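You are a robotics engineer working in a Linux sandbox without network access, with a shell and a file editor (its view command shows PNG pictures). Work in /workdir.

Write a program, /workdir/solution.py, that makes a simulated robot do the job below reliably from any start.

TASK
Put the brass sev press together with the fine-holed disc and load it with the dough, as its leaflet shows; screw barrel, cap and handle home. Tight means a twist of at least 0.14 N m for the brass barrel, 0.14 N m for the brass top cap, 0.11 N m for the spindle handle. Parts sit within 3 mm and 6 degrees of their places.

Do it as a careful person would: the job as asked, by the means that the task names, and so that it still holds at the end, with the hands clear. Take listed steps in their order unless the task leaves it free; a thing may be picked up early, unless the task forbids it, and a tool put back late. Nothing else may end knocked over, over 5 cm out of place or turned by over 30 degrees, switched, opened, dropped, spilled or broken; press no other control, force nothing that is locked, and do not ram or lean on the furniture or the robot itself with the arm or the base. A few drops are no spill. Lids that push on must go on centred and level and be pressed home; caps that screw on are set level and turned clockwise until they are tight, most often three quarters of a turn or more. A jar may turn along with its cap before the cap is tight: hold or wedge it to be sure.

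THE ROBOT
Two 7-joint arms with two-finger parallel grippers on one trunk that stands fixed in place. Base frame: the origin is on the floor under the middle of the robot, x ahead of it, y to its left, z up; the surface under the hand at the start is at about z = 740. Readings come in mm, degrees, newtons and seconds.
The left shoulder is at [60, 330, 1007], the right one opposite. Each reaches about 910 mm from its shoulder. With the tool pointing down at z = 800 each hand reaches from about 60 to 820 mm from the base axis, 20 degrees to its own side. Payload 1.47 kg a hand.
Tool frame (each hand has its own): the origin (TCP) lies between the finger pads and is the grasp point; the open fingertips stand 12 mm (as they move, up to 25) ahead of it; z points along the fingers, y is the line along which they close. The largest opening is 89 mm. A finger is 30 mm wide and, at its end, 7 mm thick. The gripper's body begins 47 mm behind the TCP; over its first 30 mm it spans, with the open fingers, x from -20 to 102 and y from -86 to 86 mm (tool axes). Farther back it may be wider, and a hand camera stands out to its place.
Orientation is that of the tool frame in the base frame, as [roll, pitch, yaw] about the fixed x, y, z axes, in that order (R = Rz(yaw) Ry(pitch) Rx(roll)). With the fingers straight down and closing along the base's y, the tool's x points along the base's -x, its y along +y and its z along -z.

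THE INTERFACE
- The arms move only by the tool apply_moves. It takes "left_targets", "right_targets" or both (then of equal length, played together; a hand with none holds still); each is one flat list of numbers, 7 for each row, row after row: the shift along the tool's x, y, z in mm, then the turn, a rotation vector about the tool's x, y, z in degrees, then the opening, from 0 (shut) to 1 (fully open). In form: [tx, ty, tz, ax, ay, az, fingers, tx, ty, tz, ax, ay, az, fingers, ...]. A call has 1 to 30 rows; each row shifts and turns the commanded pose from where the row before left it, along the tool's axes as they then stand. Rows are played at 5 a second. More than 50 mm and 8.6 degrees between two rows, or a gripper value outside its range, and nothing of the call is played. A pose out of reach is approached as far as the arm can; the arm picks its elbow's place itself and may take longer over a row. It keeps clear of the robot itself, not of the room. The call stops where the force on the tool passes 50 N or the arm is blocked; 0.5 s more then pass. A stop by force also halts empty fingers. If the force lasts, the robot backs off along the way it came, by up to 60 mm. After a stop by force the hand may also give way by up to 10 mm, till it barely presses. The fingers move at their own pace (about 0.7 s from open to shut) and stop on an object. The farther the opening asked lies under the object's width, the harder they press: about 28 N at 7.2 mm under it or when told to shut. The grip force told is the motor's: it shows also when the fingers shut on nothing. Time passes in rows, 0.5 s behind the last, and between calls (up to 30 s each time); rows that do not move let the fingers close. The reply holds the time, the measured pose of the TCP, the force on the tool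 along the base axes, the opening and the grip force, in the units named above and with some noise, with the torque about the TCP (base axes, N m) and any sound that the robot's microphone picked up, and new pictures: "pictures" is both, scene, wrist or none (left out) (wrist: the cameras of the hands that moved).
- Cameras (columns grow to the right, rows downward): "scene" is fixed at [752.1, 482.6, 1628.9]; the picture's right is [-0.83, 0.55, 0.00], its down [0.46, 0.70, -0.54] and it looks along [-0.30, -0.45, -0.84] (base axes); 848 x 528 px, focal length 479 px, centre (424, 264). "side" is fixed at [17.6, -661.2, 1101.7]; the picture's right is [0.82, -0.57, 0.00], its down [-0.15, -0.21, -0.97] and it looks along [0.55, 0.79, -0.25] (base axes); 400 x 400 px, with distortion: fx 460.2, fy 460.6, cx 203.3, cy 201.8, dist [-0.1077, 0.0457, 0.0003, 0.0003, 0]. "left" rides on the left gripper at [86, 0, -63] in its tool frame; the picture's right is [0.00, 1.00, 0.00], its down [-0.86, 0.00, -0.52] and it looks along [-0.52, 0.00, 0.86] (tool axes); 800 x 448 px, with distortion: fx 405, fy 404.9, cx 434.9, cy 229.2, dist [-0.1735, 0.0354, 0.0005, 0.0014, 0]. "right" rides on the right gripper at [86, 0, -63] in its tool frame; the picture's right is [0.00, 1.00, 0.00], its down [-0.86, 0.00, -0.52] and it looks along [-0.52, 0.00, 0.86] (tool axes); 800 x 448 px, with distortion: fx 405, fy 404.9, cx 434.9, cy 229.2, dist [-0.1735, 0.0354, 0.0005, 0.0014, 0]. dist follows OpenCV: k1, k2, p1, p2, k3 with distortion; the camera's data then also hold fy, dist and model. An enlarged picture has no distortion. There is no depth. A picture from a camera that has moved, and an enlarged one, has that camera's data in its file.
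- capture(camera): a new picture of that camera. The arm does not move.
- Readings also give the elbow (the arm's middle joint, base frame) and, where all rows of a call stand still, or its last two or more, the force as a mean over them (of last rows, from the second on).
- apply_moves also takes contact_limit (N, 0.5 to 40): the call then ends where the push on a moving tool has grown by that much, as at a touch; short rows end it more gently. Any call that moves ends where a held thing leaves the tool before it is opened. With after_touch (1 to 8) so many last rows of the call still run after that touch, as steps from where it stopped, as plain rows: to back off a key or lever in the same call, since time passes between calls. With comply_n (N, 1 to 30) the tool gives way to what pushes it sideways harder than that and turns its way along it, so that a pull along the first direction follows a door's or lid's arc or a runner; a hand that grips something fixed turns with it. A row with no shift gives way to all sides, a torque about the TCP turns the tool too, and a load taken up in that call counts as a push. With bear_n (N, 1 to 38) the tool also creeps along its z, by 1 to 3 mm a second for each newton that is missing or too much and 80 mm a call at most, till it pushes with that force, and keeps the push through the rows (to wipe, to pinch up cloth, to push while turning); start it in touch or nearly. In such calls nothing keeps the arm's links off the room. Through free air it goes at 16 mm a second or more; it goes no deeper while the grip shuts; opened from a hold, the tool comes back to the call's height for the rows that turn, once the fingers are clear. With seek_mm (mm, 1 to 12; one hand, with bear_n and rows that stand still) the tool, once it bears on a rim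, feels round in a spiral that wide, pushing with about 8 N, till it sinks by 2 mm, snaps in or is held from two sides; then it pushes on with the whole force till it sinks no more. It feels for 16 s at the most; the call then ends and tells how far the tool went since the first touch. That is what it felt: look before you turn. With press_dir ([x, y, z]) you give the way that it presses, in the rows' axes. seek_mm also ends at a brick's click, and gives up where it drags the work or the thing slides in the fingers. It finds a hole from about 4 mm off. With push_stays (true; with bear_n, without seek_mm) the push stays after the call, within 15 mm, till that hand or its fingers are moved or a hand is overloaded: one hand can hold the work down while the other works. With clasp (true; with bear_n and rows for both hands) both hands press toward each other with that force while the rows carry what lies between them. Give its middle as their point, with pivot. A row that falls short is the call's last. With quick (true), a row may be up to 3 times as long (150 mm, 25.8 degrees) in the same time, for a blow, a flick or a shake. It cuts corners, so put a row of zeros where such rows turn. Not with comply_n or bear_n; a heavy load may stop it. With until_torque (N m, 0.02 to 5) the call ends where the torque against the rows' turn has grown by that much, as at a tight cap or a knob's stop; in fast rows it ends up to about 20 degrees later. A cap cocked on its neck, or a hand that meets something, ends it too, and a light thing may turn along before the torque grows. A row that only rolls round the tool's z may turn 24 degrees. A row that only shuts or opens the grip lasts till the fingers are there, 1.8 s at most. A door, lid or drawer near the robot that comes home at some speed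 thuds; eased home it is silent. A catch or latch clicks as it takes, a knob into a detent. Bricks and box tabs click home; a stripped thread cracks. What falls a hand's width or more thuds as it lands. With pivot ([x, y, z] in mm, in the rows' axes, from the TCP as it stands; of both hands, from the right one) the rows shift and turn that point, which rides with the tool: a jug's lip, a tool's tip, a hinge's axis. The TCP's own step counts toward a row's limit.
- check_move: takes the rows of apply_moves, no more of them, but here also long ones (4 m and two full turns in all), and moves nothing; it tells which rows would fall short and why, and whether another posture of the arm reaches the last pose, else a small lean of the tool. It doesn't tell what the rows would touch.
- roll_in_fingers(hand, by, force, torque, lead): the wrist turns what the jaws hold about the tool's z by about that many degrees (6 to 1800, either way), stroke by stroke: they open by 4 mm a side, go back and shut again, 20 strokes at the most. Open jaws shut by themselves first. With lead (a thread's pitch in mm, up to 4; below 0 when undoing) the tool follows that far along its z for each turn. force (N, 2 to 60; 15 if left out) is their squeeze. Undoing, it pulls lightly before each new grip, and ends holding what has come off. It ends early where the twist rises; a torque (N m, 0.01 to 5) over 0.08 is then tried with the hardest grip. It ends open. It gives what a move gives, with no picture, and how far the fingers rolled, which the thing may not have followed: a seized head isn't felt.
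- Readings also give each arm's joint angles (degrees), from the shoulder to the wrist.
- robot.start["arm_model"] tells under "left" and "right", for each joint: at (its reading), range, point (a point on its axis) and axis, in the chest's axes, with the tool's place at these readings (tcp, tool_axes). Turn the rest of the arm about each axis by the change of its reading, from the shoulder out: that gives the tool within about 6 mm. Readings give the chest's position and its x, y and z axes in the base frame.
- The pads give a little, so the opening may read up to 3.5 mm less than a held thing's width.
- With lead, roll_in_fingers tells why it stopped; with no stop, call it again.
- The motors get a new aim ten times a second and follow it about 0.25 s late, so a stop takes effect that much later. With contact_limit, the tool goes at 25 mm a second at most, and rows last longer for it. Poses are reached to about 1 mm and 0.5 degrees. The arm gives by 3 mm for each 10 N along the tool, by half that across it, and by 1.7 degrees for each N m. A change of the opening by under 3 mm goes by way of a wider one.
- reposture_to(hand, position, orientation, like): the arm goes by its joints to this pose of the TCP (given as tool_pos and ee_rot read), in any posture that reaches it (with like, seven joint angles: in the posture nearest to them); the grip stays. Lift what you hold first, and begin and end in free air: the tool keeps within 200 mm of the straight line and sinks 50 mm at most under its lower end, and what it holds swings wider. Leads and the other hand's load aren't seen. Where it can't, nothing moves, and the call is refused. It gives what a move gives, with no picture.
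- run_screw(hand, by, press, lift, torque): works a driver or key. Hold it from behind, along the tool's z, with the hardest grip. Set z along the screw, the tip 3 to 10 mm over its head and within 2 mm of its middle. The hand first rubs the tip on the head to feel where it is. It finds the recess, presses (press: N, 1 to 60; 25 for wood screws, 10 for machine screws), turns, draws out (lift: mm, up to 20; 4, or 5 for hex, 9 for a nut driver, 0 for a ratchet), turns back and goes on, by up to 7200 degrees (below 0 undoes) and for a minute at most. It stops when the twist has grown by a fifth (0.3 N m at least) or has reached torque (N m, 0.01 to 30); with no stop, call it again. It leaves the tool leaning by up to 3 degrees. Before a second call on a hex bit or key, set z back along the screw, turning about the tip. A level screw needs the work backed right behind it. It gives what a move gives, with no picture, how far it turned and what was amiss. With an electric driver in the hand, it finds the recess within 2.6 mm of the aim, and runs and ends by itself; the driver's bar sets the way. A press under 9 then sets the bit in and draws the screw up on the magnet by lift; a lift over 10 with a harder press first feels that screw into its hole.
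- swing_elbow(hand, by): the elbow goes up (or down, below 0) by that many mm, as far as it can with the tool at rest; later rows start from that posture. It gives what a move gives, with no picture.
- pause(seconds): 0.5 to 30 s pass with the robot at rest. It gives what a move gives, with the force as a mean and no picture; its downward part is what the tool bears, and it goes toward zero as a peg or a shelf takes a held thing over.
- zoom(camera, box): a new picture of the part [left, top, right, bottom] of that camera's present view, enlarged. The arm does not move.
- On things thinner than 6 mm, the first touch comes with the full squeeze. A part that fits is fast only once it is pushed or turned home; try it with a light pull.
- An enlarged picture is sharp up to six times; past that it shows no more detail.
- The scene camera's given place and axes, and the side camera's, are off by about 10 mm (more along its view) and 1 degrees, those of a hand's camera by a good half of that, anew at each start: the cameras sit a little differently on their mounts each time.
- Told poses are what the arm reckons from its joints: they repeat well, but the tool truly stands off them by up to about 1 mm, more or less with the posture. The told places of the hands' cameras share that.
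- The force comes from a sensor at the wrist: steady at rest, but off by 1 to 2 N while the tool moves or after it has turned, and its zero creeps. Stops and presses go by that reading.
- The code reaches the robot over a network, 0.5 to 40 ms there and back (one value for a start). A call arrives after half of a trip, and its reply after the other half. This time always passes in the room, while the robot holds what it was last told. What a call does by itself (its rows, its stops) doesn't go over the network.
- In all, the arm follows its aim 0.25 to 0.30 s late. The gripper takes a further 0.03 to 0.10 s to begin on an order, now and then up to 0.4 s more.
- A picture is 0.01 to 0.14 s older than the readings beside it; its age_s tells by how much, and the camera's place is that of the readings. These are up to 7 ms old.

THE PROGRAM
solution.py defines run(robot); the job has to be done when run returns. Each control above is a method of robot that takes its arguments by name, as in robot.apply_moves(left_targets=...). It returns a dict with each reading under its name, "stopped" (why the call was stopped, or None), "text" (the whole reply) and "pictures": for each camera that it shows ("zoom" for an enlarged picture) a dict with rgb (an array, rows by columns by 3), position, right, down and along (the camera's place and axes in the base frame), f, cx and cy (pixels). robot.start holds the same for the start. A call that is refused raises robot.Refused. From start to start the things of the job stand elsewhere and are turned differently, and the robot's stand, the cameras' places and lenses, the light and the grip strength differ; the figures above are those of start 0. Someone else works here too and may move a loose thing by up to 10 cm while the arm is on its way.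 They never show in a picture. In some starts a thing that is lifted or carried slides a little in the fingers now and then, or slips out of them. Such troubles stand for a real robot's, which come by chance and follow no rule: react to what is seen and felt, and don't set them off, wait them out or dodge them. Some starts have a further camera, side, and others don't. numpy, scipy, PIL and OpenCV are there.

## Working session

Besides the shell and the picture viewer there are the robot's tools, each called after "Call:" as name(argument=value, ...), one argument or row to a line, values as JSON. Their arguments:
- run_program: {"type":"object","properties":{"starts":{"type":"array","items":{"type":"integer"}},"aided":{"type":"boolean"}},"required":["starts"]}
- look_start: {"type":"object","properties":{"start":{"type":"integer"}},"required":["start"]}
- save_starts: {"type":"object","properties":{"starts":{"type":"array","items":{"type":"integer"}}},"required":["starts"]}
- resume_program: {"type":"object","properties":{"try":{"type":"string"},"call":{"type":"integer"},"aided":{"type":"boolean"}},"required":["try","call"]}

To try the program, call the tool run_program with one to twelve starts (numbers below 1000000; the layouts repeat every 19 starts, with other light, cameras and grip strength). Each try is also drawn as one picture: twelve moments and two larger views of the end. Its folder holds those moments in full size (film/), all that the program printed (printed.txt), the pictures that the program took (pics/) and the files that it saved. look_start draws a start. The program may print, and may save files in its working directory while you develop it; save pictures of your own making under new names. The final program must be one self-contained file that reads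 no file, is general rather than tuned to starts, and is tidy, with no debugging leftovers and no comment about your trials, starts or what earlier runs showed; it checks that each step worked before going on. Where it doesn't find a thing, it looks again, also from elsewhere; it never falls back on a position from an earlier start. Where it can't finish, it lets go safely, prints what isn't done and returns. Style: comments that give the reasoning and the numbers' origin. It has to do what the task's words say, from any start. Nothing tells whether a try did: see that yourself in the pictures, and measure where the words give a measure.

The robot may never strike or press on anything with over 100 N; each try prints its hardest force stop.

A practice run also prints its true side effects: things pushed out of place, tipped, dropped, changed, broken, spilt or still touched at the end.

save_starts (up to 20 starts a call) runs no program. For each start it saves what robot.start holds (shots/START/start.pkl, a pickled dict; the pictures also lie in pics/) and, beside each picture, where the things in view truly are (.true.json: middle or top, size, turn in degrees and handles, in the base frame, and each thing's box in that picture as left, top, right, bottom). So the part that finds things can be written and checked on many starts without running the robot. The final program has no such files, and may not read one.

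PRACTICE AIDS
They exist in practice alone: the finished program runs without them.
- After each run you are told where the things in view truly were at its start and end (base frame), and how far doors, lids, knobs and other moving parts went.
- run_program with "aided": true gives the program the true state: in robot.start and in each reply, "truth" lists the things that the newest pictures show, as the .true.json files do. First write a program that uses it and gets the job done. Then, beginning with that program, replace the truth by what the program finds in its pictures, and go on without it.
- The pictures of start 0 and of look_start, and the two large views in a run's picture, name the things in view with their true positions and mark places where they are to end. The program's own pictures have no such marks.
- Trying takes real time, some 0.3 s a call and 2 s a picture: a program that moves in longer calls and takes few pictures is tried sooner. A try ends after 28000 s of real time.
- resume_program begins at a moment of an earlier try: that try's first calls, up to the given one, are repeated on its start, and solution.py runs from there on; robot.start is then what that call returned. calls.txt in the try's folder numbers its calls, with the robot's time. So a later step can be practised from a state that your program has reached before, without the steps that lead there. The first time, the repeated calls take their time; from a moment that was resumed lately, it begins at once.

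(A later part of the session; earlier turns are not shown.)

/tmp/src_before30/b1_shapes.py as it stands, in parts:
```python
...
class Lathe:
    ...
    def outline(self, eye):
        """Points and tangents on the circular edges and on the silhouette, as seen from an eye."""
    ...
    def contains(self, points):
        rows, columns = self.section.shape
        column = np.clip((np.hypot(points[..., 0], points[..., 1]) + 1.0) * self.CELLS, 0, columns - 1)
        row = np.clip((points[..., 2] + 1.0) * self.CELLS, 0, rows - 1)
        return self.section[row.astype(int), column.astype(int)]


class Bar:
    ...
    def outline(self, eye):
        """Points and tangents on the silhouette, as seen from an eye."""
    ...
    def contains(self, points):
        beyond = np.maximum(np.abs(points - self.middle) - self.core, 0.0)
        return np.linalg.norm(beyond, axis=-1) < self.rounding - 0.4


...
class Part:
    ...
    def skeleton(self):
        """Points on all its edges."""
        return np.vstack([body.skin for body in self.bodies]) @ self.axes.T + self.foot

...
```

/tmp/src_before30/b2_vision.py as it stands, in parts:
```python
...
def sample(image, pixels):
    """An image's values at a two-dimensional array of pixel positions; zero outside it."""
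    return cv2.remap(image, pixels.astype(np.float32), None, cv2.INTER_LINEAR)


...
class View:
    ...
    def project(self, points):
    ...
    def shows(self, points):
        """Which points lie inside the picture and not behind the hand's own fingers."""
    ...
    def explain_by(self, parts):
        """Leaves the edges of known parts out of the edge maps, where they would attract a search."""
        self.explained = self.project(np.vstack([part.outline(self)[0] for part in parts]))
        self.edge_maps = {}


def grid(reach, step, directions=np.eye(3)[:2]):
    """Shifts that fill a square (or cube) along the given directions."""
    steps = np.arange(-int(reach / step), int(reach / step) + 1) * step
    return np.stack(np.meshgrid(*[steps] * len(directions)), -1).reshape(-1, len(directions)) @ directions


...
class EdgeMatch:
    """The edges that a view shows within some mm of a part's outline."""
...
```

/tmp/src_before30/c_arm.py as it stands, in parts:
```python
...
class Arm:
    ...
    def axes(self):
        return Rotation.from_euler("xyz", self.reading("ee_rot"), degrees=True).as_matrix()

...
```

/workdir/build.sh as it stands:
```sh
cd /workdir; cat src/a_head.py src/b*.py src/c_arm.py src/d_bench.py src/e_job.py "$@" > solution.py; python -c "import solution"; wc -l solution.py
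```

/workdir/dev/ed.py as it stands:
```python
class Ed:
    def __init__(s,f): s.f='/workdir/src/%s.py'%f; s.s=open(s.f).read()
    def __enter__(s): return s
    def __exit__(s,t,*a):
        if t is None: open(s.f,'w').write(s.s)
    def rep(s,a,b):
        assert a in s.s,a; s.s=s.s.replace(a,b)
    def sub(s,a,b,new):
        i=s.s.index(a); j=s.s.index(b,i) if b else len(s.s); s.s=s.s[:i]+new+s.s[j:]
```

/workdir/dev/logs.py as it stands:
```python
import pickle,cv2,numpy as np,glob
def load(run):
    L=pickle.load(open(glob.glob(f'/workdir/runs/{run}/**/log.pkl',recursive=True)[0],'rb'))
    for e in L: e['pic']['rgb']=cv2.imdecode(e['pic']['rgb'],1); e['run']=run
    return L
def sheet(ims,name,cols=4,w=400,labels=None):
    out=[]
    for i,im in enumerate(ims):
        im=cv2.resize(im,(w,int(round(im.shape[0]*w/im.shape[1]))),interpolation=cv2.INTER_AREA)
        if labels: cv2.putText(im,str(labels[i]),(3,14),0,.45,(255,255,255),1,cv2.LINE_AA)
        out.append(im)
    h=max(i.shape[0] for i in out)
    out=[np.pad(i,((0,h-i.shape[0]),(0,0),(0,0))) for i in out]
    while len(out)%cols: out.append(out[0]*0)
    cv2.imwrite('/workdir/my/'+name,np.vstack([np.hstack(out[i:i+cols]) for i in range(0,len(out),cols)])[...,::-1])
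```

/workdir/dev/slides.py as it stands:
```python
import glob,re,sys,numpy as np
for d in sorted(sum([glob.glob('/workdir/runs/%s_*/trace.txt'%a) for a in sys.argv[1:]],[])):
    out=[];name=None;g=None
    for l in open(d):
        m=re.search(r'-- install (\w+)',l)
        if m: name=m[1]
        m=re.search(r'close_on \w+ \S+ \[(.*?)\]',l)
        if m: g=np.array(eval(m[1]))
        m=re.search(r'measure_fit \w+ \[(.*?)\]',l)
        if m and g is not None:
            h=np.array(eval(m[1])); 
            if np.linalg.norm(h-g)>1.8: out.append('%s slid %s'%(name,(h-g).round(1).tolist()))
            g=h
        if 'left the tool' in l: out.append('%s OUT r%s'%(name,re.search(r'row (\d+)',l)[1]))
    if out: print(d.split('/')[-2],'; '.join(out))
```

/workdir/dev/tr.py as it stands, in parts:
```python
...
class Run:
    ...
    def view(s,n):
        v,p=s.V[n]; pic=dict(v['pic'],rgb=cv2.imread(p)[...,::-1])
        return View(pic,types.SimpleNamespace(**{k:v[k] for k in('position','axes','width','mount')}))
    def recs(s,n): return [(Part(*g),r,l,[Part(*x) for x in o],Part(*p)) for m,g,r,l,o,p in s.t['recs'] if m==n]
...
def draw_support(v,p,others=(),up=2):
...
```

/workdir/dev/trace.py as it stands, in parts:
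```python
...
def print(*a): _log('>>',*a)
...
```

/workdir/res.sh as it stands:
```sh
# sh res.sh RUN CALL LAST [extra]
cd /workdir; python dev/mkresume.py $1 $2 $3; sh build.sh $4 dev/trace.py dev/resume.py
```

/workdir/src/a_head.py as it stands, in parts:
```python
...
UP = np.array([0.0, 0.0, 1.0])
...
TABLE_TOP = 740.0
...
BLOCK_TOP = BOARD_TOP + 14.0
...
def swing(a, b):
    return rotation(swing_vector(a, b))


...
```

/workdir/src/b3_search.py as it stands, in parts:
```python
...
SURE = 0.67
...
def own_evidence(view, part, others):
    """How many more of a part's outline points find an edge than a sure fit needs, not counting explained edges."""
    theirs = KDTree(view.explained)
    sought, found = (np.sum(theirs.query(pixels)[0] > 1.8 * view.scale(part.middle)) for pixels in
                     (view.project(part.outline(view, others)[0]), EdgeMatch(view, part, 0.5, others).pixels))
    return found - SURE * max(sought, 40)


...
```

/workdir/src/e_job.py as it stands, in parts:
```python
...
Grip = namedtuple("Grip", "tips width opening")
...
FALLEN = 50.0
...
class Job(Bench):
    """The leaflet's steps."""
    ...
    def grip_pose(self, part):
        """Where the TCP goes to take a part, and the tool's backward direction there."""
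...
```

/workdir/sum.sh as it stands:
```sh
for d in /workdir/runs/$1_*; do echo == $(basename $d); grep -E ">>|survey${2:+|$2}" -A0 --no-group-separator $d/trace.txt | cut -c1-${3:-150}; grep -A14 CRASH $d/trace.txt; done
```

```bash
cd /workdir && for r in 038_start127 039_start122; do grep -E "rec dough|close_on|measure|lower|Trouble|KeyE" runs/$r/trace.txt | cut -c1-100; done; for r in 035_start115 035_start117 035_start118 035_start120 035_start123 036_start132 036_start133; do echo == $r; n=$(grep -m1 "left the tool" runs/$r/trace.txt | sed 's/.*with the \([a-z]*\).*/\1/'); grep -E "rec $n.* s(0\.[89]|1\.)|left the tool" runs/$r/trace.txt | grep -B1 -A1 "left the tool" | cut -c1-80; done
```

```text
146 204s   rec dough[259.6,200.0,749.2] t0 s1.00 e[-0.3,-1.0,-0.8]
149 211s   rec dough[270.6,195.2,751.8] t3 s0.13 e[-35.9,54.8,1.8]
149 211s >> Trouble with the dough: the dough is no longer between the fingers.
154 215s   rec dough[262.1,202.8,740.5] t24 s0.14 e[-54.9,65.9,-12.0]
    def _nosearch(self,name): raise KeyError('search')
KeyError: 'search'
145 215s   rec dough[348.3,-153.4,749.6] t0 s0.92 e[0.3,-0.3,-0.4]
148 222s   rec dough[348.1,-152.6,750.6] t0 s0.97 e[0.1,0.4,0.6]
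152 226s close_on right 39.60 [-0.0,-0.2,48.9] w56
153 228s >> Trouble with the dough: stopped in row 7 (right hand): the held thing left the tool; the
157 230s   rec dough[348.8,-153.4,749.2] t0 s1.00 e[-0.3,-0.3,-0.8]
159 232s   rec dough[348.7,-153.4,749.5] t0 s0.94 e[-0.3,-0.3,-0.5]
162 238s   rec dough[348.5,-152.7,750.6] t0 s0.96 e[-0.6,0.4,0.6]
165 242s close_on right 39.30 [0.6,0.4,48.9] w56
167 246s >> Trouble with the dough: stopped in row 10 (right hand): the held thing left the tool; th
171 248s   rec dough[393.9,-58.2,751.0] t0 s0.85 e[-0.0,-0.1,1.0]
173 251s   rec dough[394.0,-58.5,749.5] t0 s0.94 e[-0.1,-0.4,-0.5]
176 258s   rec dough[393.8,-57.5,750.7] t0 s0.97 e[-0.2,0.5,0.7]
179 261s close_on right 38.40 [0.2,-0.4,48.5] w64
182 265s   rec dough[470.2,98.2,882.2] t1 s0.95 e[-0.2,0.3,0.2]
182 265s measure_fit True [-0.0,0.4,48.8] ring[469.9,97.0,764.3] t0 s0.00 e[-0.1,0.0,0.3]
189 274s lower_into True [470.0,97.3,894.2] 23.24
== 035_start115
260 370s   rec handle[581.9,-252.9,749.5] t0 s0.95 e[-1.3,-0.6,-0.5]
265 376s >> Trouble with the handle: stopped in row 8 (right hand): the held thi
276 394s   rec handle[580.8,-254.1,749.8] t0 s0.95 e[-1.9,-1.8,-0.2]
== 035_start117
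212 336s   rec cap[268.6,100.9,750.3] t0 s0.96 e[0.6,-0.2,0.3]
217 342s >> Trouble with the cap: stopped in row 7 (left hand): the held thing l
227 359s   rec cap[267.5,101.8,749.0] t0 s0.86 e[-0.6,0.7,-1.0]
--
232 372s   rec cap[268.2,100.4,750.3] t0 s0.97 e[0.1,-0.6,0.3]
236 378s >> Trouble with the cap: stopped in row 7 (left hand): the held thing l
246 394s   rec cap[268.2,100.7,748.8] t0 s0.85 e[-0.8,0.7,-1.2]
== 035_start118
86 125s   rec barrel[305.6,61.5,750.7] t0 s0.92 e[0.6,-0.3,0.6]
91 132s >> Trouble with the barrel: stopped in row 3 (left hand): the held thing
101 148s   rec barrel[304.3,62.9,750.2] t0 s0.87 e[-0.6,-1.1,0.1]
== 035_start120
180 269s   rec piston[463.8,-102.9,750.9] t0 s0.95 e[-0.3,0.2,1.1]
187 277s >> Trouble with the piston: stopped in row 4 (right hand): the held thi
193 294s   rec piston[455.1,79.8,871.7] t179 s0.99 e[-4.1,184.8,97.5]
== 035_start123
145 226s   rec dough[529.4,-262.3,754.9] t5 s0.85 e[3.8,1.7,4.8]
150 232s >> Trouble with the dough: stopped in row 7 (right hand): the held thin
160 253s   rec dough[488.5,-14.1,757.3] t85 s0.87 e[-25.4,150.0,-9.9]
== 036_start132
86 126s   rec barrel[336.7,174.5,750.1] t0 s0.91 e[0.8,0.4,-0.0]
95 137s >> Trouble with the barrel: stopped in row 3 (left hand): the held thing
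103 144s   rec barrel[510.3,51.6,778.6] t0 s0.90 e[1.2,-0.2,-0.5]
== 036_start133
146 216s   rec dough[552.1,-223.4,751.0] t0 s0.99 e[0.1,0.6,1.0]
151 223s >> Trouble with the dough: stopped in row 7 (right hand): the held thin
155 225s   rec dough[553.0,-221.9,749.3] t0 s1.00 e[0.1,0.1,-0.7]
```

```bash
cd /workdir && cat > dev/quit.py <<'EOF'

# ---- development only: ends after the first vain search ----
_sf=Job.search_for
_SN=[0]
def _search(self,name):
    t=self.rig.readings['clock']
    try: _sf(self,name)
    except Trouble: raise KeyError('search')
    _SN[0]+=self.rig.readings['clock']-t
    if _SN[0]>330: raise KeyError('long search')
Job.search_for=_search
EOF
sh res.sh 036_start127 142 dough dev/quit.py
```

```text
state of call 142
1843 solution.py
```

Call:
resume_program(
  try="036_start127",
  call=142,
  aided=true,
)

```text
start 127: the program ran to its end; ended at 254 s after 38 calls; force stops 0; side effects: none; picture: runs/040_start127/film.png
truly, at the start (base frame, mm): brass foot ring middle [441.0, 111.0, 775.0], turned -151.0 degrees; fine-holed disc middle [418.0, 366.0, 763.0], turned -89.0 degrees; gram dough roll middle [260.0, 201.0, 780.0], turned -60.0 degrees; brass piston middle [340.0, -187.0, 762.0], turned -20.0 degrees; brass barrel middle [516.0, 361.0, 797.0], turned -132.0 degrees; brass top cap middle [521.0, -46.0, 763.0], turned -87.0 degrees; spindle handle middle [476.0, -143.0, 802.0], turned -89.0 degrees; slotted disc middle [375.0, 276.0, 763.0], turned -89.0 degrees; star disc middle [328.0, 365.0, 763.0], turned -89.0 degrees; blue board middle [402.0, 116.0, 760.0], turned -89.0 degrees; sev press leaflet middle [749.0, 247.0, 873.0], turned -75.0 degrees
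truly, at the end (base frame, mm): brass foot ring middle [437.0, 114.0, 775.0], turned -146.0 degrees; gram dough roll middle [437.0, 113.0, 804.0], turned -61.0 degrees; brass piston middle [340.0, -187.0, 762.0], turned -20.0 degrees; brass barrel middle [437.0, 114.0, 822.0], turned -130.0 degrees; brass top cap middle [521.0, -46.0, 763.0], turned -87.0 degrees; spindle handle middle [476.0, -143.0, 802.0], turned -89.0 degrees; star disc middle [328.0, 365.0, 763.0], turned -89.0 degrees; slotted disc middle [375.0, 276.0, 763.0], turned -89.0 degrees; saffron napkin middle [483.0, -412.0, 760.0], its own corners [[573.0, -337.0, 741.0], [464.0, -367.0, 741.0], [414.0, -400.0, 741.0], [534.0, -479.0, 744.0]], 23% lying open; blue board middle [402.0, 116.0, 760.0], turned -89.0 degrees
```

```bash
cd /workdir && for r in 040_start127; do grep -E "rec dough|close_on|measure|lower|Trouble|KeyE" runs/$r/trace.txt | cut -c1-100; done; awk '$1>=140 && $1<200' runs/035_start123/trace.txt | grep -E "rec dough|close_on|measure|lower|Trouble|KeyE" | cut -c1-100
```

```text
146 204s   rec dough[259.4,199.9,749.2] t0 s1.00 e[-0.5,-1.1,-0.8]
149 211s   rec dough[267.8,192.9,749.1] t2 s0.12 e[-38.2,52.1,-0.9]
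149 211s >> Trouble with the dough: the dough is no longer between the fingers.
154 215s   rec dough[258.7,200.9,737.4] t24 s0.11 e[-57.8,64.9,-15.2]
156 215s   rec dough[306.2,140.5,749.1] t0 s0.96 e[0.3,-1.5,-0.9]
158 220s   rec dough[306.4,141.5,749.5] t0 s0.90 e[0.4,-0.6,-0.5]
161 227s   rec dough[306.5,141.0,750.4] t0 s0.96 e[0.4,-1.0,0.4]
164 230s close_on left 39.60 [0.1,-0.1,49.2] w-38
167 234s   rec dough[437.0,112.6,882.2] t1 s0.95 e[-0.2,-0.8,0.2]
167 234s measure_fit True [-0.1,-0.0,49.1] ring[437.0,113.0,764.2] t0 s0.00 e[0.0,-1.0,0.2]
172 241s lower_into True [437.1,112.6,894.5] 23.72
142 219s   rec dough[527.7,-262.3,750.0] t0 s0.95 e[-0.4,0.9,-0.0]
145 226s   rec dough[529.4,-262.3,754.9] t5 s0.85 e[3.8,1.7,4.8]
149 229s close_on right 38.50 [-6.2,1.7,72.1] w2
150 232s >> Trouble with the dough: stopped in row 7 (right hand): the held thing left the tool; the
154 236s   rec dough[557.1,-19.2,791.1] t14 s0.38 e[36.1,176.9,50.2]
154 236s   rec dough[542.2,23.5,898.2] t100 s0.71 e[26.1,188.0,122.7]
156 243s   rec dough[559.6,-30.9,753.8] t8 s0.55 e[41.7,163.9,13.6]
158 253s   rec dough[542.2,-25.8,763.8] t8 s0.59 e[27.6,164.2,23.5]
158 253s   rec dough[583.2,-15.8,889.6] t97 s0.55 e[39.4,178.1,116.1]
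158 253s   rec dough[523.7,-17.8,882.6] t83 s0.56 e[39.4,176.3,116.1]
158 253s   rec dough[538.7,-2.3,882.7] t85 s0.61 e[24.7,161.8,115.5]
158 253s   rec dough[583.2,-16.8,889.8] t97 s0.56 e[39.4,177.1,116.3]
158 253s   rec dough[540.5,-55.8,874.4] t67 s0.60 e[26.5,165.8,116.1]
160 253s   rec dough[488.5,-14.1,757.3] t85 s0.87 e[-25.4,150.0,-9.9]
162 270s   rec dough[489.1,-11.8,753.5] t63 s0.60 e[-24.9,155.5,-2.8]
164 270s   rec dough[514.9,-195.5,738.8] t5 s0.47 e[0.3,0.9,-1.2]
165 270s   rec dough[508.4,-164.8,770.7] t91 s0.96 e[-0.0,-0.2,0.4]
167 278s   rec dough[508.2,-163.4,771.5] t91 s0.96 e[-0.2,1.1,1.1]
171 287s   rec dough[519.1,-222.3,769.8] t89 s0.92 e[-0.5,1.2,0.3]
173 291s close_on right 39.60 [-36.9,-1.1,28.1] w37
184 314s   rec dough[459.5,-128.6,748.7] t1 s1.00 e[-0.2,1.3,-1.3]
186 315s   rec dough[460.3,-129.6,749.9] t0 s0.87 e[0.2,0.5,-0.1]
189 322s   rec dough[459.9,-129.1,750.6] t0 s0.97 e[-0.2,0.9,0.6]
192 325s close_on right 38.50 [0.5,0.2,73.1] w68
195 328s   rec dough[535.8,-26.1,883.2] t0 s0.95 e[-0.3,0.8,1.2]
195 328s measure_fit True [0.3,-0.1,72.9] ring[535.9,-27.2,764.9] t0 s0.00 e[-0.1,0.8,0.9]
198 336s lower_into True [536.3,-27.7,895.1] 47.35
```

```bash
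cd /workdir/dev && cat > t21.py <<'EOF'
from tr import *
ims=[];lab=[]
for run,n in (('035_start123',160),('035_start122',216),('036_start129',156),('036_start129',184),('036_start129',199),('036_start127',168),('035_start123',145),('036_start127',183)):
    r=Run(run); v=r.view(n); R=r.recs(n)
    x=max(R,key=lambda x:EdgeMatch(v,x[4],.5,x[3]).support); p,o=x[4],x[3]
    if o: v.explain_by(o); ev=own_evidence(v,p,o)
    else: ev=None
    print(run,n,'sup %.2f'%EdgeMatch(v,p,.5,o).support,len(p.outline(v,o)[0]),len(p.outline(v)[0]),ev,'inside',[round(q.contains(p.skeleton()).mean(),2) for q in o])
    ims.append(draw_support(v,p,o)); lab.append('%s %d'%(run,n))
sheet(ims,'s.png',4,300,lab)
EOF
python t21.py
```

```text
035_start123 160 sup 0.87 83 132 15.729999999999997 inside [np.float64(0.0), np.float64(0.0), np.float64(0.0)]
035_start122 216 sup 0.86 83 131 17.07 inside [np.float64(0.0), np.float64(0.01), np.float64(0.0)]
036_start129 156 sup 0.75 131 131 2.739999999999995 inside [np.float64(0.0), np.float64(0.0)]
036_start129 184 sup 0.88 25 152 -26.8 inside [np.float64(0.0), np.float64(0.0)]
036_start129 199 sup 0.76 97 129 10.019999999999996 inside [np.float64(0.04), np.float64(0.01)]
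036_start127 168 sup 0.76 25 157 -23.8 inside [np.float64(0.06), np.float64(0.01)]
035_start123 145 sup 0.85 60 151 10.2 inside [np.float64(0.0), np.float64(0.0)]
036_start127 183 sup 0.99 158 158 None inside []
```

View /workdir/my/s.png

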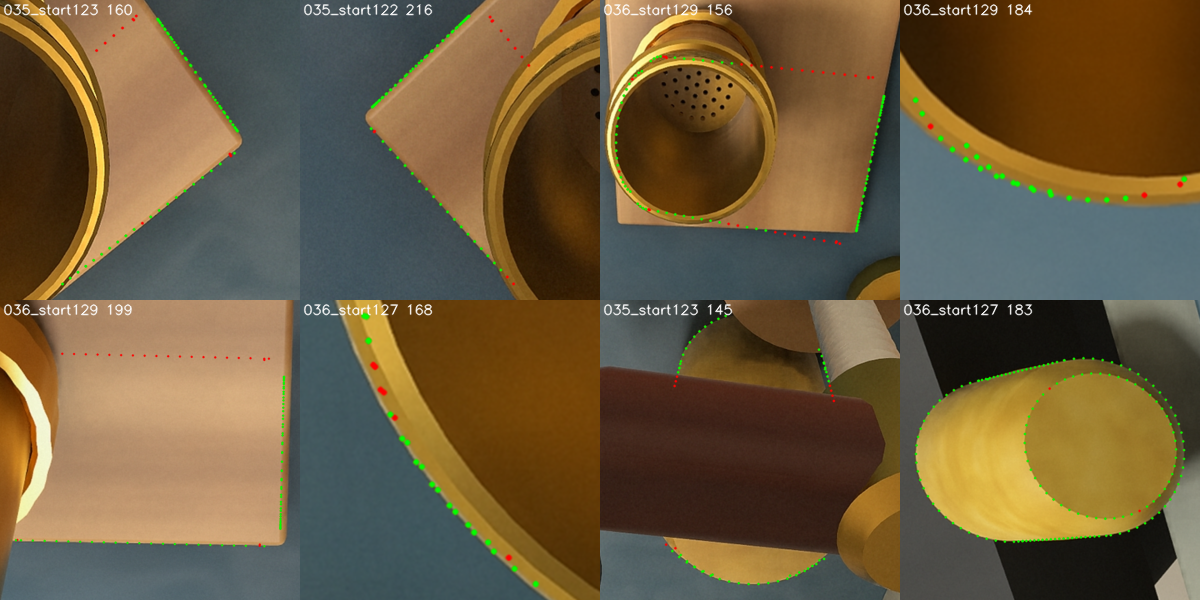

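```bash
cd /workdir/dev && cat > t22.py <<'EOF'
from tr import *
import re
T=[];F=[]
for d in sorted(glob.glob('/workdir/runs/03[56]_*')+glob.glob('/workdir/runs/028_*')):
    run=os.path.basename(d); r=Run(run); seen={}; c=0
    for l in open(d+'/trace.txt'):
        m=re.match(r'(\d+) \S+ +rec (\w+)\[.*?\] t(\d+) s(\S+) e\[(.*?)\]',l)
        m0=re.match(r'(\d+) \S+ +rec ',l)
        if m0: n=int(m0[1]); k=seen[n]=seen.get(n,-1)+1
        if not m or m[2]!='dough' or float(m[4])<.72 or n not in r.V: continue
        ok=np.linalg.norm(eval(m[5]))<15
        if not ok:
            c+=1
            if c>10: continue
        p=r.recs(n)[k][4]; v=r.view(n)
        pts=p.middle+grid(12.,4.,p.axes.T); pts=pts[v.shows(pts)]
        col=sample(v.rgb,v.project(pts)[None])[0].astype(float); R,G,B=np.median(col,axis=0)
        (T if ok else F).append((round((G-B)/max(R-B,1),2),round(B/R,2),float(m[4]),run[4:],n))
T.sort();F.sort()
print(len(T),[(float(a),float(b),c,d,e) for a,b,c,d,e in T[:6]],float(T[-1][0])); print(np.percentile([t[2] for t in T],[0,2,5,10,50]))
print(len(F),[(float(a),c) for a,b,c,d,e in F])
EOF
python t22.py
```

```text
160 [(0.29, 0.38, 0.85, 'start123', 145), (0.3, 0.42, 0.82, 'start104', 147), (0.58, 0.22, 0.94, 'start135', 165), (0.58, 0.23, 0.92, 'start116', 153), (0.59, 0.23, 0.98, 'start116', 147), (0.6, 0.23, 0.97, 'start102', 160)] 0.77
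[0.82 0.87 0.89 0.92 0.96]
33 [(0.43, 0.78), (0.46, 0.74), (0.46, 0.79), (0.47, 0.77), (0.48, 0.73), (0.48, 0.76), (0.49, 0.92), (0.49, 0.73), (0.49, 0.72), (0.49, 0.74), (0.51, 0.81), (0.51, 0.83), (0.52, 0.73), (0.52, 0.75), (0.52, 0.88), (0.53, 0.74), (0.53, 0.96), (0.53, 0.78), (0.54, 0.87), (0.54, 0.76), (0.55, 0.74), (0.56, 0.76), (0.56, 0.76), (0.56, 0.73), (0.56, 0.74), (0.57, 0.76), (0.58, 0.82), (0.59, 0.73), (0.59, 0.75), (0.6, 0.92), (0.6, 0.87), (0.6, 0.72), (0.61, 0.86)]
```

```bash
cd /workdir/dev && cat > e34.py <<'EOF'
from ed import Ed
with Ed('b3_search') as e:
    e.rep('SURE + 0.07 * (part.name == "dough")','SURE + 0.13 * (part.name == "dough")')
with Ed('c_arm') as e:
    e.rep('''                     ((-120, -50''','''                     ((0, -50, -45), (65, 15, -12)),                                           # its line of sight
                     ((-120, -50''')
with Ed('d_bench') as e:
    e.sub('''        # With so many poses to try''','''        if part.name != "stand" and is_sure''','''        # A pose that is half hidden behind a thing may merely borrow other edges. With so
        # many poses to try, a fallen part needs more to show for it.
        in_sight = len(part.outline(view, others)[0]) / max(len(part.outline(view)[0]), 1)
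        if part.support < SURE + 0.05 * part.fallen or in_sight < 0.6 + 0.15 * part.fallen:
            return
        # What has rolled may hang over the table's edge.
        if not TABLE_TOP - (30.0 if part.support > 0.9 else 10.0) < part.bottom < BLOCK_TOP + 15.0:
            return
''')
with Ed('b1_shapes') as e:
    e.rep('''    @property
    def middle(self):''','''    @property
    def fallen(self):
        """Whether it is tilted farther than a hand can lean with it."""
        return self.tilt > 50.0

    @property
    def middle(self):''')
with Ed('e_job') as e:
    e.sub('# A part that is tilted farther','Waist = namedtuple','''# A fallen part is taken across its waist: how far from its foot that may be, its width
# there, and how far the hand may then lean before its wrist would meet the table.
''')
    e.rep('self.grip_pose(part) if part.tilt < FALLEN else (part.middle, UP)','(part.middle, UP) if part.fallen else self.grip_pose(part)')
    e.rep('part.tilt > FALLEN','part.fallen')
    e.rep('Grip(83.0, 50.0','Grip(82.0, 50.0'); e.rep('Grip(16.5, 14.0','Grip(12.5, 14.0'); e.rep('Grip(18.0, 22.0','Grip(17.5, 22.0')
    e.rep('''# they can bear on these.
''','''# they can bear on these. The dough is held round its middle, where it can't swing.
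''')
EOF
python e34.py; cd ..; grep -n FALLEN src/*; sh build.sh dev/quit.py dev/trace.py
```

```text
src/d_bench.py:13:FALLEN_TILTS = {"disc": (0, 15, 30), "barrel": (15, 75, 90, 105, 180), "dough": (20, 75, 90), "handle": (75, 88, 100),
src/d_bench.py:196:            search(FALLEN_TILTS, 150.0)
1821 solution.py
```

Call:
run_program(
  starts=[137,138,139,140,141,142,143,144,145,146,147,148],
  aided=true,
)

```text
start 137: the program ran to its end; ended at 681 s after 466 calls; force stops 0; side effects: none; picture: runs/041_start137/film.png
truly, at the start (base frame, mm): brass foot ring middle [474.0, 142.0, 775.0], turned 95.0 degrees; fine-holed disc middle [433.0, 354.0, 763.0], turned -90.0 degrees; gram dough roll middle [288.0, -110.0, 780.0], turned 9.0 degrees; brass piston middle [283.0, -179.0, 762.0], turned -127.0 degrees; brass barrel middle [305.0, 62.0, 797.0], turned -1.0 degrees; brass top cap middle [556.0, -224.0, 761.0], turned 59.0 degrees; spindle handle middle [485.0, -156.0, 802.0], turned -90.0 degrees; slotted disc middle [388.0, 264.0, 763.0], turned -90.0 degrees; star disc middle [343.0, 353.0, 763.0], turned -90.0 degrees; blue board middle [414.0, 104.0, 760.0], turned -90.0 degrees; sev press leaflet middle [759.0, 261.0, 873.0], turned -81.0 degrees
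truly, at the end (base frame, mm): brass foot ring middle [422.0, 106.0, 775.0], turned 90.0 degrees; fine-holed disc middle [422.0, 106.0, 773.0], turned -89.0 degrees; gram dough roll middle [422.0, 106.0, 804.0], turned -7.0 degrees; brass piston middle [421.0, 106.0, 847.0], turned -146.0 degrees; brass barrel middle [422.0, 106.0, 822.0], turned -4.0 degrees; brass top cap middle [422.0, 106.0, 871.0], turned 49.0 degrees; spindle handle middle [422.0, 106.0, 914.0], turned -90.0 degrees; star disc middle [343.0, 353.0, 763.0], turned -90.0 degrees; saffron napkin middle [483.0, -412.0, 760.0], its own corners [[573.0, -338.0, 741.0], [464.0, -367.0, 741.0], [414.0, -400.0, 741.0], [533.0, -479.0, 744.0]], 23% lying open; slotted disc middle [388.0, 264.0, 763.0], turned -90.0 degrees; blue board middle [415.0, 104.0, 760.0], turned -90.0 degrees

start 138: the program ran to its end; ended at 614 s after 420 calls; force stops 0; side effects: none; picture: runs/041_start138/film.png
truly, at the start (base frame, mm): brass foot ring middle [552.0, 27.0, 775.0], turned -5.0 degrees; fine-holed disc middle [535.0, 250.0, 763.0], turned -90.0 degrees; gram dough roll middle [646.0, 57.0, 780.0], turned 113.0 degrees; brass piston middle [653.0, -134.0, 762.0], turned 50.0 degrees; brass barrel middle [418.0, 96.0, 797.0], turned -77.0 degrees; brass top cap middle [473.0, -155.0, 763.0], turned -33.0 degrees; spindle handle middle [585.0, -260.0, 802.0], turned -90.0 degrees; blue board middle [515.0, 0.0, 760.0], turned -90.0 degrees; star disc middle [445.0, 250.0, 763.0], turned -90.0 degrees; slotted disc middle [490.0, 160.0, 763.0], turned -90.0 degrees
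truly, at the end (base frame, mm): brass foot ring middle [552.0, 33.0, 775.0], turned -19.0 degrees; fine-holed disc middle [552.0, 34.0, 773.0], turned -89.0 degrees; gram dough roll middle [552.0, 33.0, 804.0], turned 95.0 degrees; brass piston middle [552.0, 34.0, 847.0], turned 33.0 degrees; brass barrel middle [552.0, 33.0, 822.0], turned -90.0 degrees; brass top cap middle [552.0, 33.0, 871.0], turned -46.0 degrees; spindle handle middle [552.0, 33.0, 914.0], turned -100.0 degrees; star disc middle [445.0, 250.0, 763.0], turned -90.0 degrees; slotted disc middle [490.0, 160.0, 763.0], turned -90.0 degrees; saffron napkin middle [583.0, -512.0, 760.0], its own corners [[673.0, -437.0, 741.0], [564.0, -467.0, 741.0], [514.0, -500.0, 741.0], [634.0, -579.0, 744.0]], 23% lying open

start 139: the program ran to its end; ended at 644 s after 439 calls; force stops 0; side effects: none; picture: runs/041_start139/film.png
truly, at the start (base frame, mm): brass foot ring middle [455.0, 80.0, 775.0], turned 139.0 degrees; fine-holed disc middle [415.0, 316.0, 763.0], turned -88.0 degrees; gram dough roll middle [564.0, -117.0, 780.0], turned 48.0 degrees; brass piston middle [464.0, -102.0, 762.0], turned -169.0 degrees; brass barrel middle [285.0, 20.0, 797.0], turned -164.0 degrees; brass top cap middle [283.0, 202.0, 763.0], turned -137.0 degrees; spindle handle middle [482.0, -192.0, 802.0], turned -88.0 degrees; blue board middle [403.0, 66.0, 760.0], turned -88.0 degrees; slotted disc middle [373.0, 225.0, 763.0], turned -88.0 degrees; star disc middle [325.0, 313.0, 763.0], turned -88.0 degrees; saffron napkin middle [483.0, -462.0, 760.0], its own corners [[573.0, -387.0, 741.0], [464.0, -417.0, 741.0], [414.0, -450.0, 741.0], [534.0, -529.0, 744.0]], 23%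 lying open; sev press leaflet middle [790.0, 136.0, 873.0], turned -77.0 degrees
truly, at the end (base frame, mm): brass foot ring middle [418.0, 84.0, 775.0], turned 136.0 degrees; fine-holed disc middle [418.0, 84.0, 773.0], turned -94.0 degrees; gram dough roll middle [418.0, 84.0, 804.0], turned 35.0 degrees; brass piston middle [418.0, 84.0, 847.0], turned -173.0 degrees; brass barrel middle [418.0, 84.0, 822.0], turned -167.0 degrees; brass top cap middle [418.0, 84.0, 871.0], turned -149.0 degrees; spindle handle middle [418.0, 84.0, 914.0], turned -88.0 degrees; star disc middle [325.0, 313.0, 763.0], turned -88.0 degrees; slotted disc middle [373.0, 225.0, 763.0], turned -88.0 degrees; saffron napkin middle [483.0, -462.0, 760.0], its own corners [[573.0, -387.0, 741.0], [464.0, -417.0, 741.0], [414.0, -450.0, 741.0], [534.0, -529.0, 744.0]], 23% lying open; blue board middle [403.0, 66.0, 760.0], turned -88.0 degrees

start 140: the program ran to its end; ended at 612 s after 432 calls; force stops 0; side effects: none; picture: runs/041_start140/film.png
truly, at the start (base frame, mm): brass foot ring middle [501.0, -11.0, 775.0], turned -130.0 degrees; fine-holed disc middle [468.0, 267.0, 763.0], turned -88.0 degrees; gram dough roll middle [376.0, -262.0, 780.0], turned 149.0 degrees; brass piston middle [390.0, -6.0, 762.0], turned 126.0 degrees; brass barrel middle [514.0, 177.0, 797.0], turned 123.0 degrees; brass top cap middle [636.0, -223.0, 762.0], turned 39.0 degrees; spindle handle middle [533.0, -241.0, 802.0], turned -88.0 degrees; slotted disc middle [426.0, 176.0, 763.0], turned -88.0 degrees; star disc middle [378.0, 264.0, 763.0], turned -88.0 degrees; blue board middle [455.0, 16.0, 760.0], turned -88.0 degrees; saffron napkin middle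 [533.0, -462.0, 760.0], its own corners [[623.0, -387.0, 741.0], [514.0, -417.0, 741.0], [464.0, -450.0, 741.0], [584.0, -529.0, 744.0]], 23% lying open
truly, at the end (base frame, mm): brass foot ring middle [488.0, -2.0, 775.0], turned -145.0 degrees; fine-holed disc middle [488.0, -1.0, 773.0], turned -112.0 degrees; gram dough roll middle [488.0, -1.0, 804.0], turned 132.0 degrees; brass piston middle [488.0, -1.0, 847.0], turned 94.0 degrees; brass barrel middle [488.0, -2.0, 822.0], turned 109.0 degrees; brass top cap middle [488.0, -2.0, 871.0], turned 22.0 degrees; spindle handle middle [488.0, -2.0, 914.0], turned -92.0 degrees; star disc middle [378.0, 264.0, 763.0], turned -88.0 degrees; saffron napkin middle [533.0, -462.0, 760.0], its own corners [[623.0, -387.0, 741.0], [514.0, -417.0, 741.0], [464.0, -450.0, 741.0], [584.0, -529.0, 744.0]], 23% lying open; slotted disc middle [426.0, 176.0, 763.0], turned -88.0 degrees

start 141: the program ran to its end; ended at 652 s after 451 calls; force stops 0; side effects: none; picture: runs/041_start141/film.png
truly, at the start (base frame, mm): brass foot ring middle [472.0, 95.0, 775.0], turned 142.0 degrees; fine-holed disc middle [485.0, 350.0, 763.0], turned -90.0 degrees; gram dough roll middle [348.0, -153.0, 780.0], turned -141.0 degrees; brass piston middle [474.0, -65.0, 762.0], turned 125.0 degrees; brass barrel middle [605.0, 228.0, 797.0], turned 99.0 degrees; brass top cap middle [579.0, -56.0, 763.0], turned -19.0 degrees; spindle handle middle [535.0, -160.0, 802.0], turned -90.0 degrees; slotted disc middle [440.0, 260.0, 763.0], turned -90.0 degrees; blue board middle [465.0, 100.0, 760.0], turned -90.0 degrees; star disc middle [395.0, 350.0, 763.0], turned -90.0 degrees; sev press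 leaflet middle [777.0, 215.0, 873.0], turned -93.0 degrees
truly, at the end (base frame, mm): brass foot ring middle [468.0, 96.0, 775.0], turned 143.0 degrees; fine-holed disc middle [468.0, 97.0, 773.0], turned -94.0 degrees; gram dough roll middle [470.0, 97.0, 804.0], turned -138.0 degrees; brass piston middle [468.0, 97.0, 847.0], turned 126.0 degrees; brass barrel middle [468.0, 96.0, 822.0], turned 100.0 degrees; brass top cap middle [468.0, 96.0, 871.0], turned -23.0 degrees; spindle handle middle [468.0, 96.0, 914.0], turned -89.0 degrees; star disc middle [395.0, 350.0, 763.0], turned -90.0 degrees; slotted disc middle [440.0, 260.0, 763.0], turned -90.0 degrees; saffron napkin middle [533.0, -412.0, 760.0], its own corners [[623.0, -337.0, 741.0], [514.0, -367.0, 741.0], [464.0, -400.0, 741.0], [584.0, -479.0, 744.0]], 23% lying open; blue board middle [466.0, 100.0, 760.0], turned -90.0 degrees

start 142: the program ran to its end; ended at 378 s after 244 calls; force stops 0; side effects: none; picture: runs/041_start142/film.png
truly, at the start (base frame, mm): brass foot ring middle [536.0, -29.0, 775.0], turned 165.0 degrees; fine-holed disc middle [523.0, 240.0, 763.0], turned -90.0 degrees; gram dough roll middle [528.0, -263.0, 780.0], turned -72.0 degrees; brass piston middle [375.0, -56.0, 762.0], turned 6.0 degrees; brass barrel middle [608.0, 250.0, 797.0], turned 30.0 degrees; brass top cap middle [669.0, -71.0, 763.0], turned 178.0 degrees; spindle handle middle [574.0, -269.0, 802.0], turned -90.0 degrees; slotted disc middle [478.0, 150.0, 763.0], turned -90.0 degrees; star disc middle [433.0, 240.0, 763.0], turned -90.0 degrees; blue board middle [503.0, -10.0, 760.0], turned -90.0 degrees; saffron napkin middle [583.0, -512.0, 760.0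], its own corners [[673.0, -437.0, 741.0], [564.0, -467.0, 741.0], [514.0, -500.0, 741.0], [634.0, -579.0, 744.0]], 23% lying open
truly, at the end (base frame, mm): brass foot ring middle [536.0, -26.0, 775.0], turned 162.0 degrees; gram dough roll middle [528.0, -263.0, 780.0], turned -72.0 degrees; brass piston middle [376.0, -56.0, 762.0], turned 6.0 degrees; brass barrel middle [536.0, -26.0, 822.0], turned 28.0 degrees; brass top cap middle [669.0, -71.0, 763.0], turned 178.0 degrees; spindle handle middle [574.0, -270.0, 802.0], turned -90.0 degrees; star disc middle [433.0, 240.0, 763.0], turned -90.0 degrees; slotted disc middle [478.0, 150.0, 763.0], turned -90.0 degrees; saffron napkin middle [583.0, -512.0, 760.0], its own corners [[673.0, -437.0, 741.0], [564.0, -467.0, 741.0], [514.0, -500.0, 741.0], [634.0, -579.0, 744.0]], 23% lying open

start 143: the program ran to its end; ended at 642 s after 451 calls; force stops 0; side effects: none; picture: runs/041_start143/film.png
truly, at the start (base frame, mm): brass foot ring middle [468.0, 118.0, 775.0], turned -45.0 degrees; fine-holed disc middle [418.0, 357.0, 763.0], turned -88.0 degrees; gram dough roll middle [423.0, -4.0, 780.0], turned 151.0 degrees; brass piston middle [245.0, -10.0, 762.0], turned 10.0 degrees; brass barrel middle [343.0, 67.0, 797.0], turned 34.0 degrees; brass top cap middle [463.0, 291.0, 763.0], turned 94.0 degrees; spindle handle middle [481.0, -151.0, 802.0], turned -88.0 degrees; slotted disc middle [375.0, 266.0, 763.0], turned -88.0 degrees; blue board middle [404.0, 107.0, 760.0], turned -88.0 degrees; star disc middle [328.0, 355.0, 763.0], turned -88.0 degrees; sev press leaflet middle [759.0, 198.0, 873.0], turned -101.0 degrees; saffron napkin middle [483.0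, -412.0, 760.0], its own corners [[573.0, -337.0, 741.0], [464.0, -367.0, 741.0], [414.0, -400.0, 741.0], [534.0, -479.0, 744.0]], 23% lying open
truly, at the end (base frame, mm): brass foot ring middle [460.0, 123.0, 775.0], turned -51.0 degrees; fine-holed disc middle [460.0, 122.0, 773.0], turned -97.0 degrees; gram dough roll middle [460.0, 125.0, 804.0], turned 154.0 degrees; brass piston middle [459.0, 123.0, 847.0], turned 10.0 degrees; brass barrel middle [460.0, 123.0, 822.0], turned 24.0 degrees; brass top cap middle [460.0, 123.0, 871.0], turned 87.0 degrees; spindle handle middle [460.0, 123.0, 914.0], turned -89.0 degrees; star disc middle [328.0, 355.0, 763.0], turned -88.0 degrees; slotted disc middle [375.0, 266.0, 763.0], turned -88.0 degrees; saffron napkin middle [483.0, -412.0, 760.0], its own corners [[573.0, -337.0, 741.0], [464.0, -367.0, 741.0], [414.0, -400.0, 741.0], [534.0, -479.0, 744.0]], 23% lying open; blue board middle [405.0, 107.0, 760.0], turned -88.0 degrees

start 144: the program ran to its end; ended at 628 s after 418 calls; force stops 0; side effects: none; picture: runs/041_start144/film.png
truly, at the start (base frame, mm): brass foot ring middle [462.0, 67.0, 775.0], turned -143.0 degrees; fine-holed disc middle [485.0, 300.0, 763.0], turned -90.0 degrees; gram dough roll middle [613.0, -212.0, 780.0], turned -87.0 degrees; brass piston middle [619.0, -87.0, 762.0], turned -25.0 degrees; brass barrel middle [582.0, 249.0, 797.0], turned 132.0 degrees; brass top cap middle [361.0, 117.0, 763.0], turned 147.0 degrees; spindle handle middle [535.0, -210.0, 802.0], turned -90.0 degrees; slotted disc middle [440.0, 210.0, 763.0], turned -90.0 degrees; star disc middle [395.0, 300.0, 763.0], turned -90.0 degrees; blue board middle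 [465.0, 50.0, 760.0], turned -90.0 degrees
truly, at the end (base frame, mm): brass foot ring middle [461.0, 71.0, 775.0], turned -146.0 degrees; fine-holed disc middle [462.0, 71.0, 773.0], turned -124.0 degrees; gram dough roll middle [461.0, 71.0, 804.0], turned -83.0 degrees; brass piston middle [461.0, 72.0, 847.0], turned -27.0 degrees; brass barrel middle [461.0, 71.0, 822.0], turned 124.0 degrees; brass top cap middle [461.0, 71.0, 871.0], turned 142.0 degrees; spindle handle middle [461.0, 71.0, 914.0], turned -90.0 degrees; star disc middle [395.0, 300.0, 763.0], turned -90.0 degrees; slotted disc middle [440.0, 210.0, 763.0], turned -90.0 degrees; saffron napkin middle [533.0, -462.0, 760.0], its own corners [[623.0, -388.0, 741.0], [514.0, -417.0, 741.0], [464.0, -450.0, 741.0], [583.0, -529.0, 744.0]], 23% lying open

start 145: the program ran to its end; ended at 638 s after 436 calls; force stops 0; side effects: none; picture: runs/041_start145/film.png
truly, at the start (base frame, mm): brass foot ring middle [510.0, 162.0, 775.0], turned 13.0 degrees; fine-holed disc middle [530.0, 407.0, 763.0], turned -89.0 degrees; gram dough roll middle [388.0, 81.0, 780.0], turned 143.0 degrees; brass piston middle [416.0, 188.0, 762.0], turned -34.0 degrees; brass barrel middle [609.0, 334.0, 797.0], turned 67.0 degrees; brass top cap middle [517.0, -21.0, 763.0], turned -10.0 degrees; spindle handle middle [585.0, -102.0, 802.0], turned -89.0 degrees; slotted disc middle [486.0, 317.0, 763.0], turned -89.0 degrees; star disc middle [440.0, 406.0, 763.0], turned -89.0 degrees; blue board middle [512.0, 157.0, 760.0], turned -89.0 degrees
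truly, at the end (base frame, mm): brass foot ring middle [510.0, 169.0, 775.0], turned 13.0 degrees; fine-holed disc middle [511.0, 169.0, 773.0], turned -119.0 degrees; gram dough roll middle [509.0, 169.0, 804.0], turned 126.0 degrees; brass piston middle [510.0, 169.0, 847.0], turned -37.0 degrees; brass barrel middle [510.0, 169.0, 822.0], turned 67.0 degrees; brass top cap middle [510.0, 169.0, 871.0], turned -13.0 degrees; spindle handle middle [510.0, 169.0, 914.0], turned -92.0 degrees; star disc middle [440.0, 406.0, 763.0], turned -89.0 degrees; slotted disc middle [486.0, 317.0, 763.0], turned -89.0 degrees; saffron napkin middle [583.0, -362.0, 760.0], its own corners [[673.0, -288.0, 741.0], [564.0, -317.0, 741.0], [514.0, -350.0, 741.0], [633.0, -429.0, 744.0]], 23% lying open; blue board middle [513.0, 157.0, 760.0], turned -89.0 degrees

start 146: the program ran to its end; ended at 646 s after 449 calls; force stops 0; side effects: none; picture: runs/041_start146/film.png
truly, at the start (base frame, mm): brass foot ring middle [441.0, 111.0, 775.0], turned -151.0 degrees; fine-holed disc middle [418.0, 366.0, 763.0], turned -89.0 degrees; gram dough roll middle [260.0, 201.0, 780.0], turned -60.0 degrees; brass piston middle [340.0, -187.0, 762.0], turned -20.0 degrees; brass barrel middle [516.0, 361.0, 797.0], turned -132.0 degrees; brass top cap middle [521.0, -46.0, 763.0], turned -87.0 degrees; spindle handle middle [476.0, -143.0, 802.0], turned -89.0 degrees; slotted disc middle [375.0, 276.0, 763.0], turned -89.0 degrees; star disc middle [328.0, 365.0, 763.0], turned -89.0 degrees; blue board middle [402.0, 116.0, 760.0], turned -89.0 degrees; sev press leaflet middle [749.0, 247.0, 873.0], turned -75.0 degrees
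truly, at the end (base frame, mm): brass foot ring middle [431.0, 114.0, 775.0], turned -156.0 degrees; fine-holed disc middle [430.0, 114.0, 773.0], turned -87.0 degrees; gram dough roll middle [431.0, 113.0, 804.0], turned -63.0 degrees; brass piston middle [430.0, 114.0, 847.0], turned -22.0 degrees; brass barrel middle [431.0, 114.0, 822.0], turned -140.0 degrees; brass top cap middle [431.0, 114.0, 871.0], turned -96.0 degrees; spindle handle middle [431.0, 114.0, 914.0], turned -89.0 degrees; star disc middle [328.0, 365.0, 763.0], turned -89.0 degrees; slotted disc middle [375.0, 276.0, 763.0], turned -89.0 degrees; saffron napkin middle [483.0, -412.0, 760.0], its own corners [[573.0, -337.0, 741.0], [464.0, -367.0, 741.0], [414.0, -400.0, 741.0], [534.0, -479.0, 744.0]], 23% lying open; blue board middle [402.0, 116.0, 760.0], turned -89.0 degrees

start 147: the program ran to its end; ended at 643 s after 436 calls; force stops 0; side effects: none; picture: runs/041_start147/film.png
truly, at the start (base frame, mm): brass foot ring middle [465.0, 11.0, 775.0], turned -76.0 degrees; fine-holed disc middle [423.0, 250.0, 763.0], turned -90.0 degrees; gram dough roll middle [574.0, -94.0, 780.0], turned -76.0 degrees; brass piston middle [284.0, -260.0, 762.0], turned 100.0 degrees; brass barrel middle [471.0, 124.0, 797.0], turned -16.0 degrees; brass top cap middle [329.0, 36.0, 763.0], turned -19.0 degrees; spindle handle middle [478.0, -260.0, 802.0], turned -90.0 degrees; slotted disc middle [379.0, 159.0, 763.0], turned -90.0 degrees; blue board middle [405.0, -1.0, 760.0], turned -90.0 degrees; star disc middle [333.0, 249.0, 763.0], turned -90.0 degrees; saffron napkin middle [483.0, -512.0, 760.0], its own corners [[573.0, -437.0, 741.0], [464.0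, -467.0, 741.0], [414.0, -500.0, 741.0], [534.0, -579.0, 744.0]], 23% lying open; sev press leaflet middle [779.0, 110.0, 873.0], turned -87.0 degrees
truly, at the end (base frame, mm): brass foot ring middle [463.0, 21.0, 775.0], turned -110.0 degrees; fine-holed disc middle [464.0, 21.0, 773.0], turned -128.0 degrees; gram dough roll middle [463.0, 21.0, 804.0], turned -105.0 degrees; brass piston middle [464.0, 21.0, 847.0], turned 78.0 degrees; brass barrel middle [463.0, 21.0, 822.0], turned -52.0 degrees; brass top cap middle [463.0, 21.0, 871.0], turned -42.0 degrees; spindle handle middle [463.0, 21.0, 914.0], turned -95.0 degrees; star disc middle [333.0, 249.0, 763.0], turned -90.0 degrees; saffron napkin middle [483.0, -512.0, 760.0], its own corners [[573.0, -437.0, 741.0], [464.0, -467.0, 741.0], [414.0, -500.0, 741.0], [534.0, -579.0, 744.0]], 23% lying open; slotted disc middle [379.0, 159.0, 763.0], turned -90.0 degrees

start 148: the program ran to its end; ended at 640 s after 455 calls; force stops 0; side effects: none; picture: runs/041_start148/film.png
truly, at the start (base frame, mm): brass foot ring middle [516.0, -16.0, 775.0], turned -118.0 degrees; fine-holed disc middle [533.0, 224.0, 763.0], turned -91.0 degrees; gram dough roll middle [373.0, -104.0, 780.0], turned 144.0 degrees; brass piston middle [400.0, -253.0, 762.0], turned 17.0 degrees; brass barrel middle [419.0, 87.0, 797.0], turned -93.0 degrees; brass top cap middle [635.0, -143.0, 763.0], turned 96.0 degrees; spindle handle middle [571.0, -287.0, 802.0], turned -91.0 degrees; slotted disc middle [486.0, 135.0, 763.0], turned -91.0 degrees; star disc middle [443.0, 226.0, 763.0], turned -91.0 degrees; blue board middle [507.0, -26.0, 760.0], turned -91.0 degrees; sev press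 leaflet middle [808.0, 237.0, 873.0], turned -89.0 degrees
truly, at the end (base frame, mm): brass foot ring middle [514.0, -13.0, 775.0], turned -131.0 degrees; fine-holed disc middle [513.0, -13.0, 773.0], turned -113.0 degrees; gram dough roll middle [512.0, -14.0, 804.0], turned 130.0 degrees; brass piston middle [514.0, -13.0, 847.0], turned 21.0 degrees; brass barrel middle [514.0, -13.0, 822.0], turned -109.0 degrees; brass top cap middle [514.0, -13.0, 871.0], turned 88.0 degrees; spindle handle middle [514.0, -13.0, 914.0], turned -105.0 degrees; star disc middle [443.0, 226.0, 763.0], turned -91.0 degrees; slotted disc middle [486.0, 135.0, 763.0], turned -91.0 degrees; saffron napkin middle [583.0, -512.0, 760.0], its own corners [[673.0, -437.0, 741.0], [564.0, -467.0, 741.0], [514.0, -500.0, 741.0], [634.0, -579.0, 744.0]], 23% lying open
```

```bash
cd /workdir; sh sum.sh 041 | grep -vE "is home|survey|cpu|put together" | sed 's/stopped in //' | cut -c1-90; python dev/slides.py 041
```

```text
== 041_start137
21 45s >> Looking for the ring again: the ring's rim wasn't felt where it was seen.
== 041_start138
141 209s >> Trouble with the dough: the dough is no longer between the fingers.
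== 041_start139
== 041_start140
== 041_start141
187 281s >> Trouble with the cap: the cap is no longer between the fingers.
== 041_start142
161 254s >> Trouble with the dough: the hand touched something on its way down to the doug
187 293s >> Trouble with the dough: the hand touched something on its way down to the doug
214 334s >> Trouble with the dough: the hand touched something on its way down to the doug
241 374s >> Trouble with the dough: the hand touched something on its way down to the doug
242 375s >> Stopped: the dough could not be put in.
244 378s >> Not done: dough, piston, cap, handle.
== 041_start143
== 041_start144
== 041_start145
173 255s >> Trouble with the piston: row 7 (left hand): the held thing left the tool; the 
== 041_start146
== 041_start147
189 292s >> Trouble with the cap: the cap is no longer between the fingers.
== 041_start148
181 266s >> Trouble with the piston: row 8 (right hand): the held thing left the tool; the
041_start140 disc slid [-1.9, -0.5, 0.7]; handle slid [-0.1, -0.5, 5.8]
041_start144 disc slid [-1.2, -0.7, 1.2]; piston slid [0.2, -0.8, 4.7]
041_start145 piston OUT r7
041_start148 disc slid [-0.3, 0.0, -2.9]; piston OUT r8; cap slid [-0.3, 0.3, 4.2]
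```

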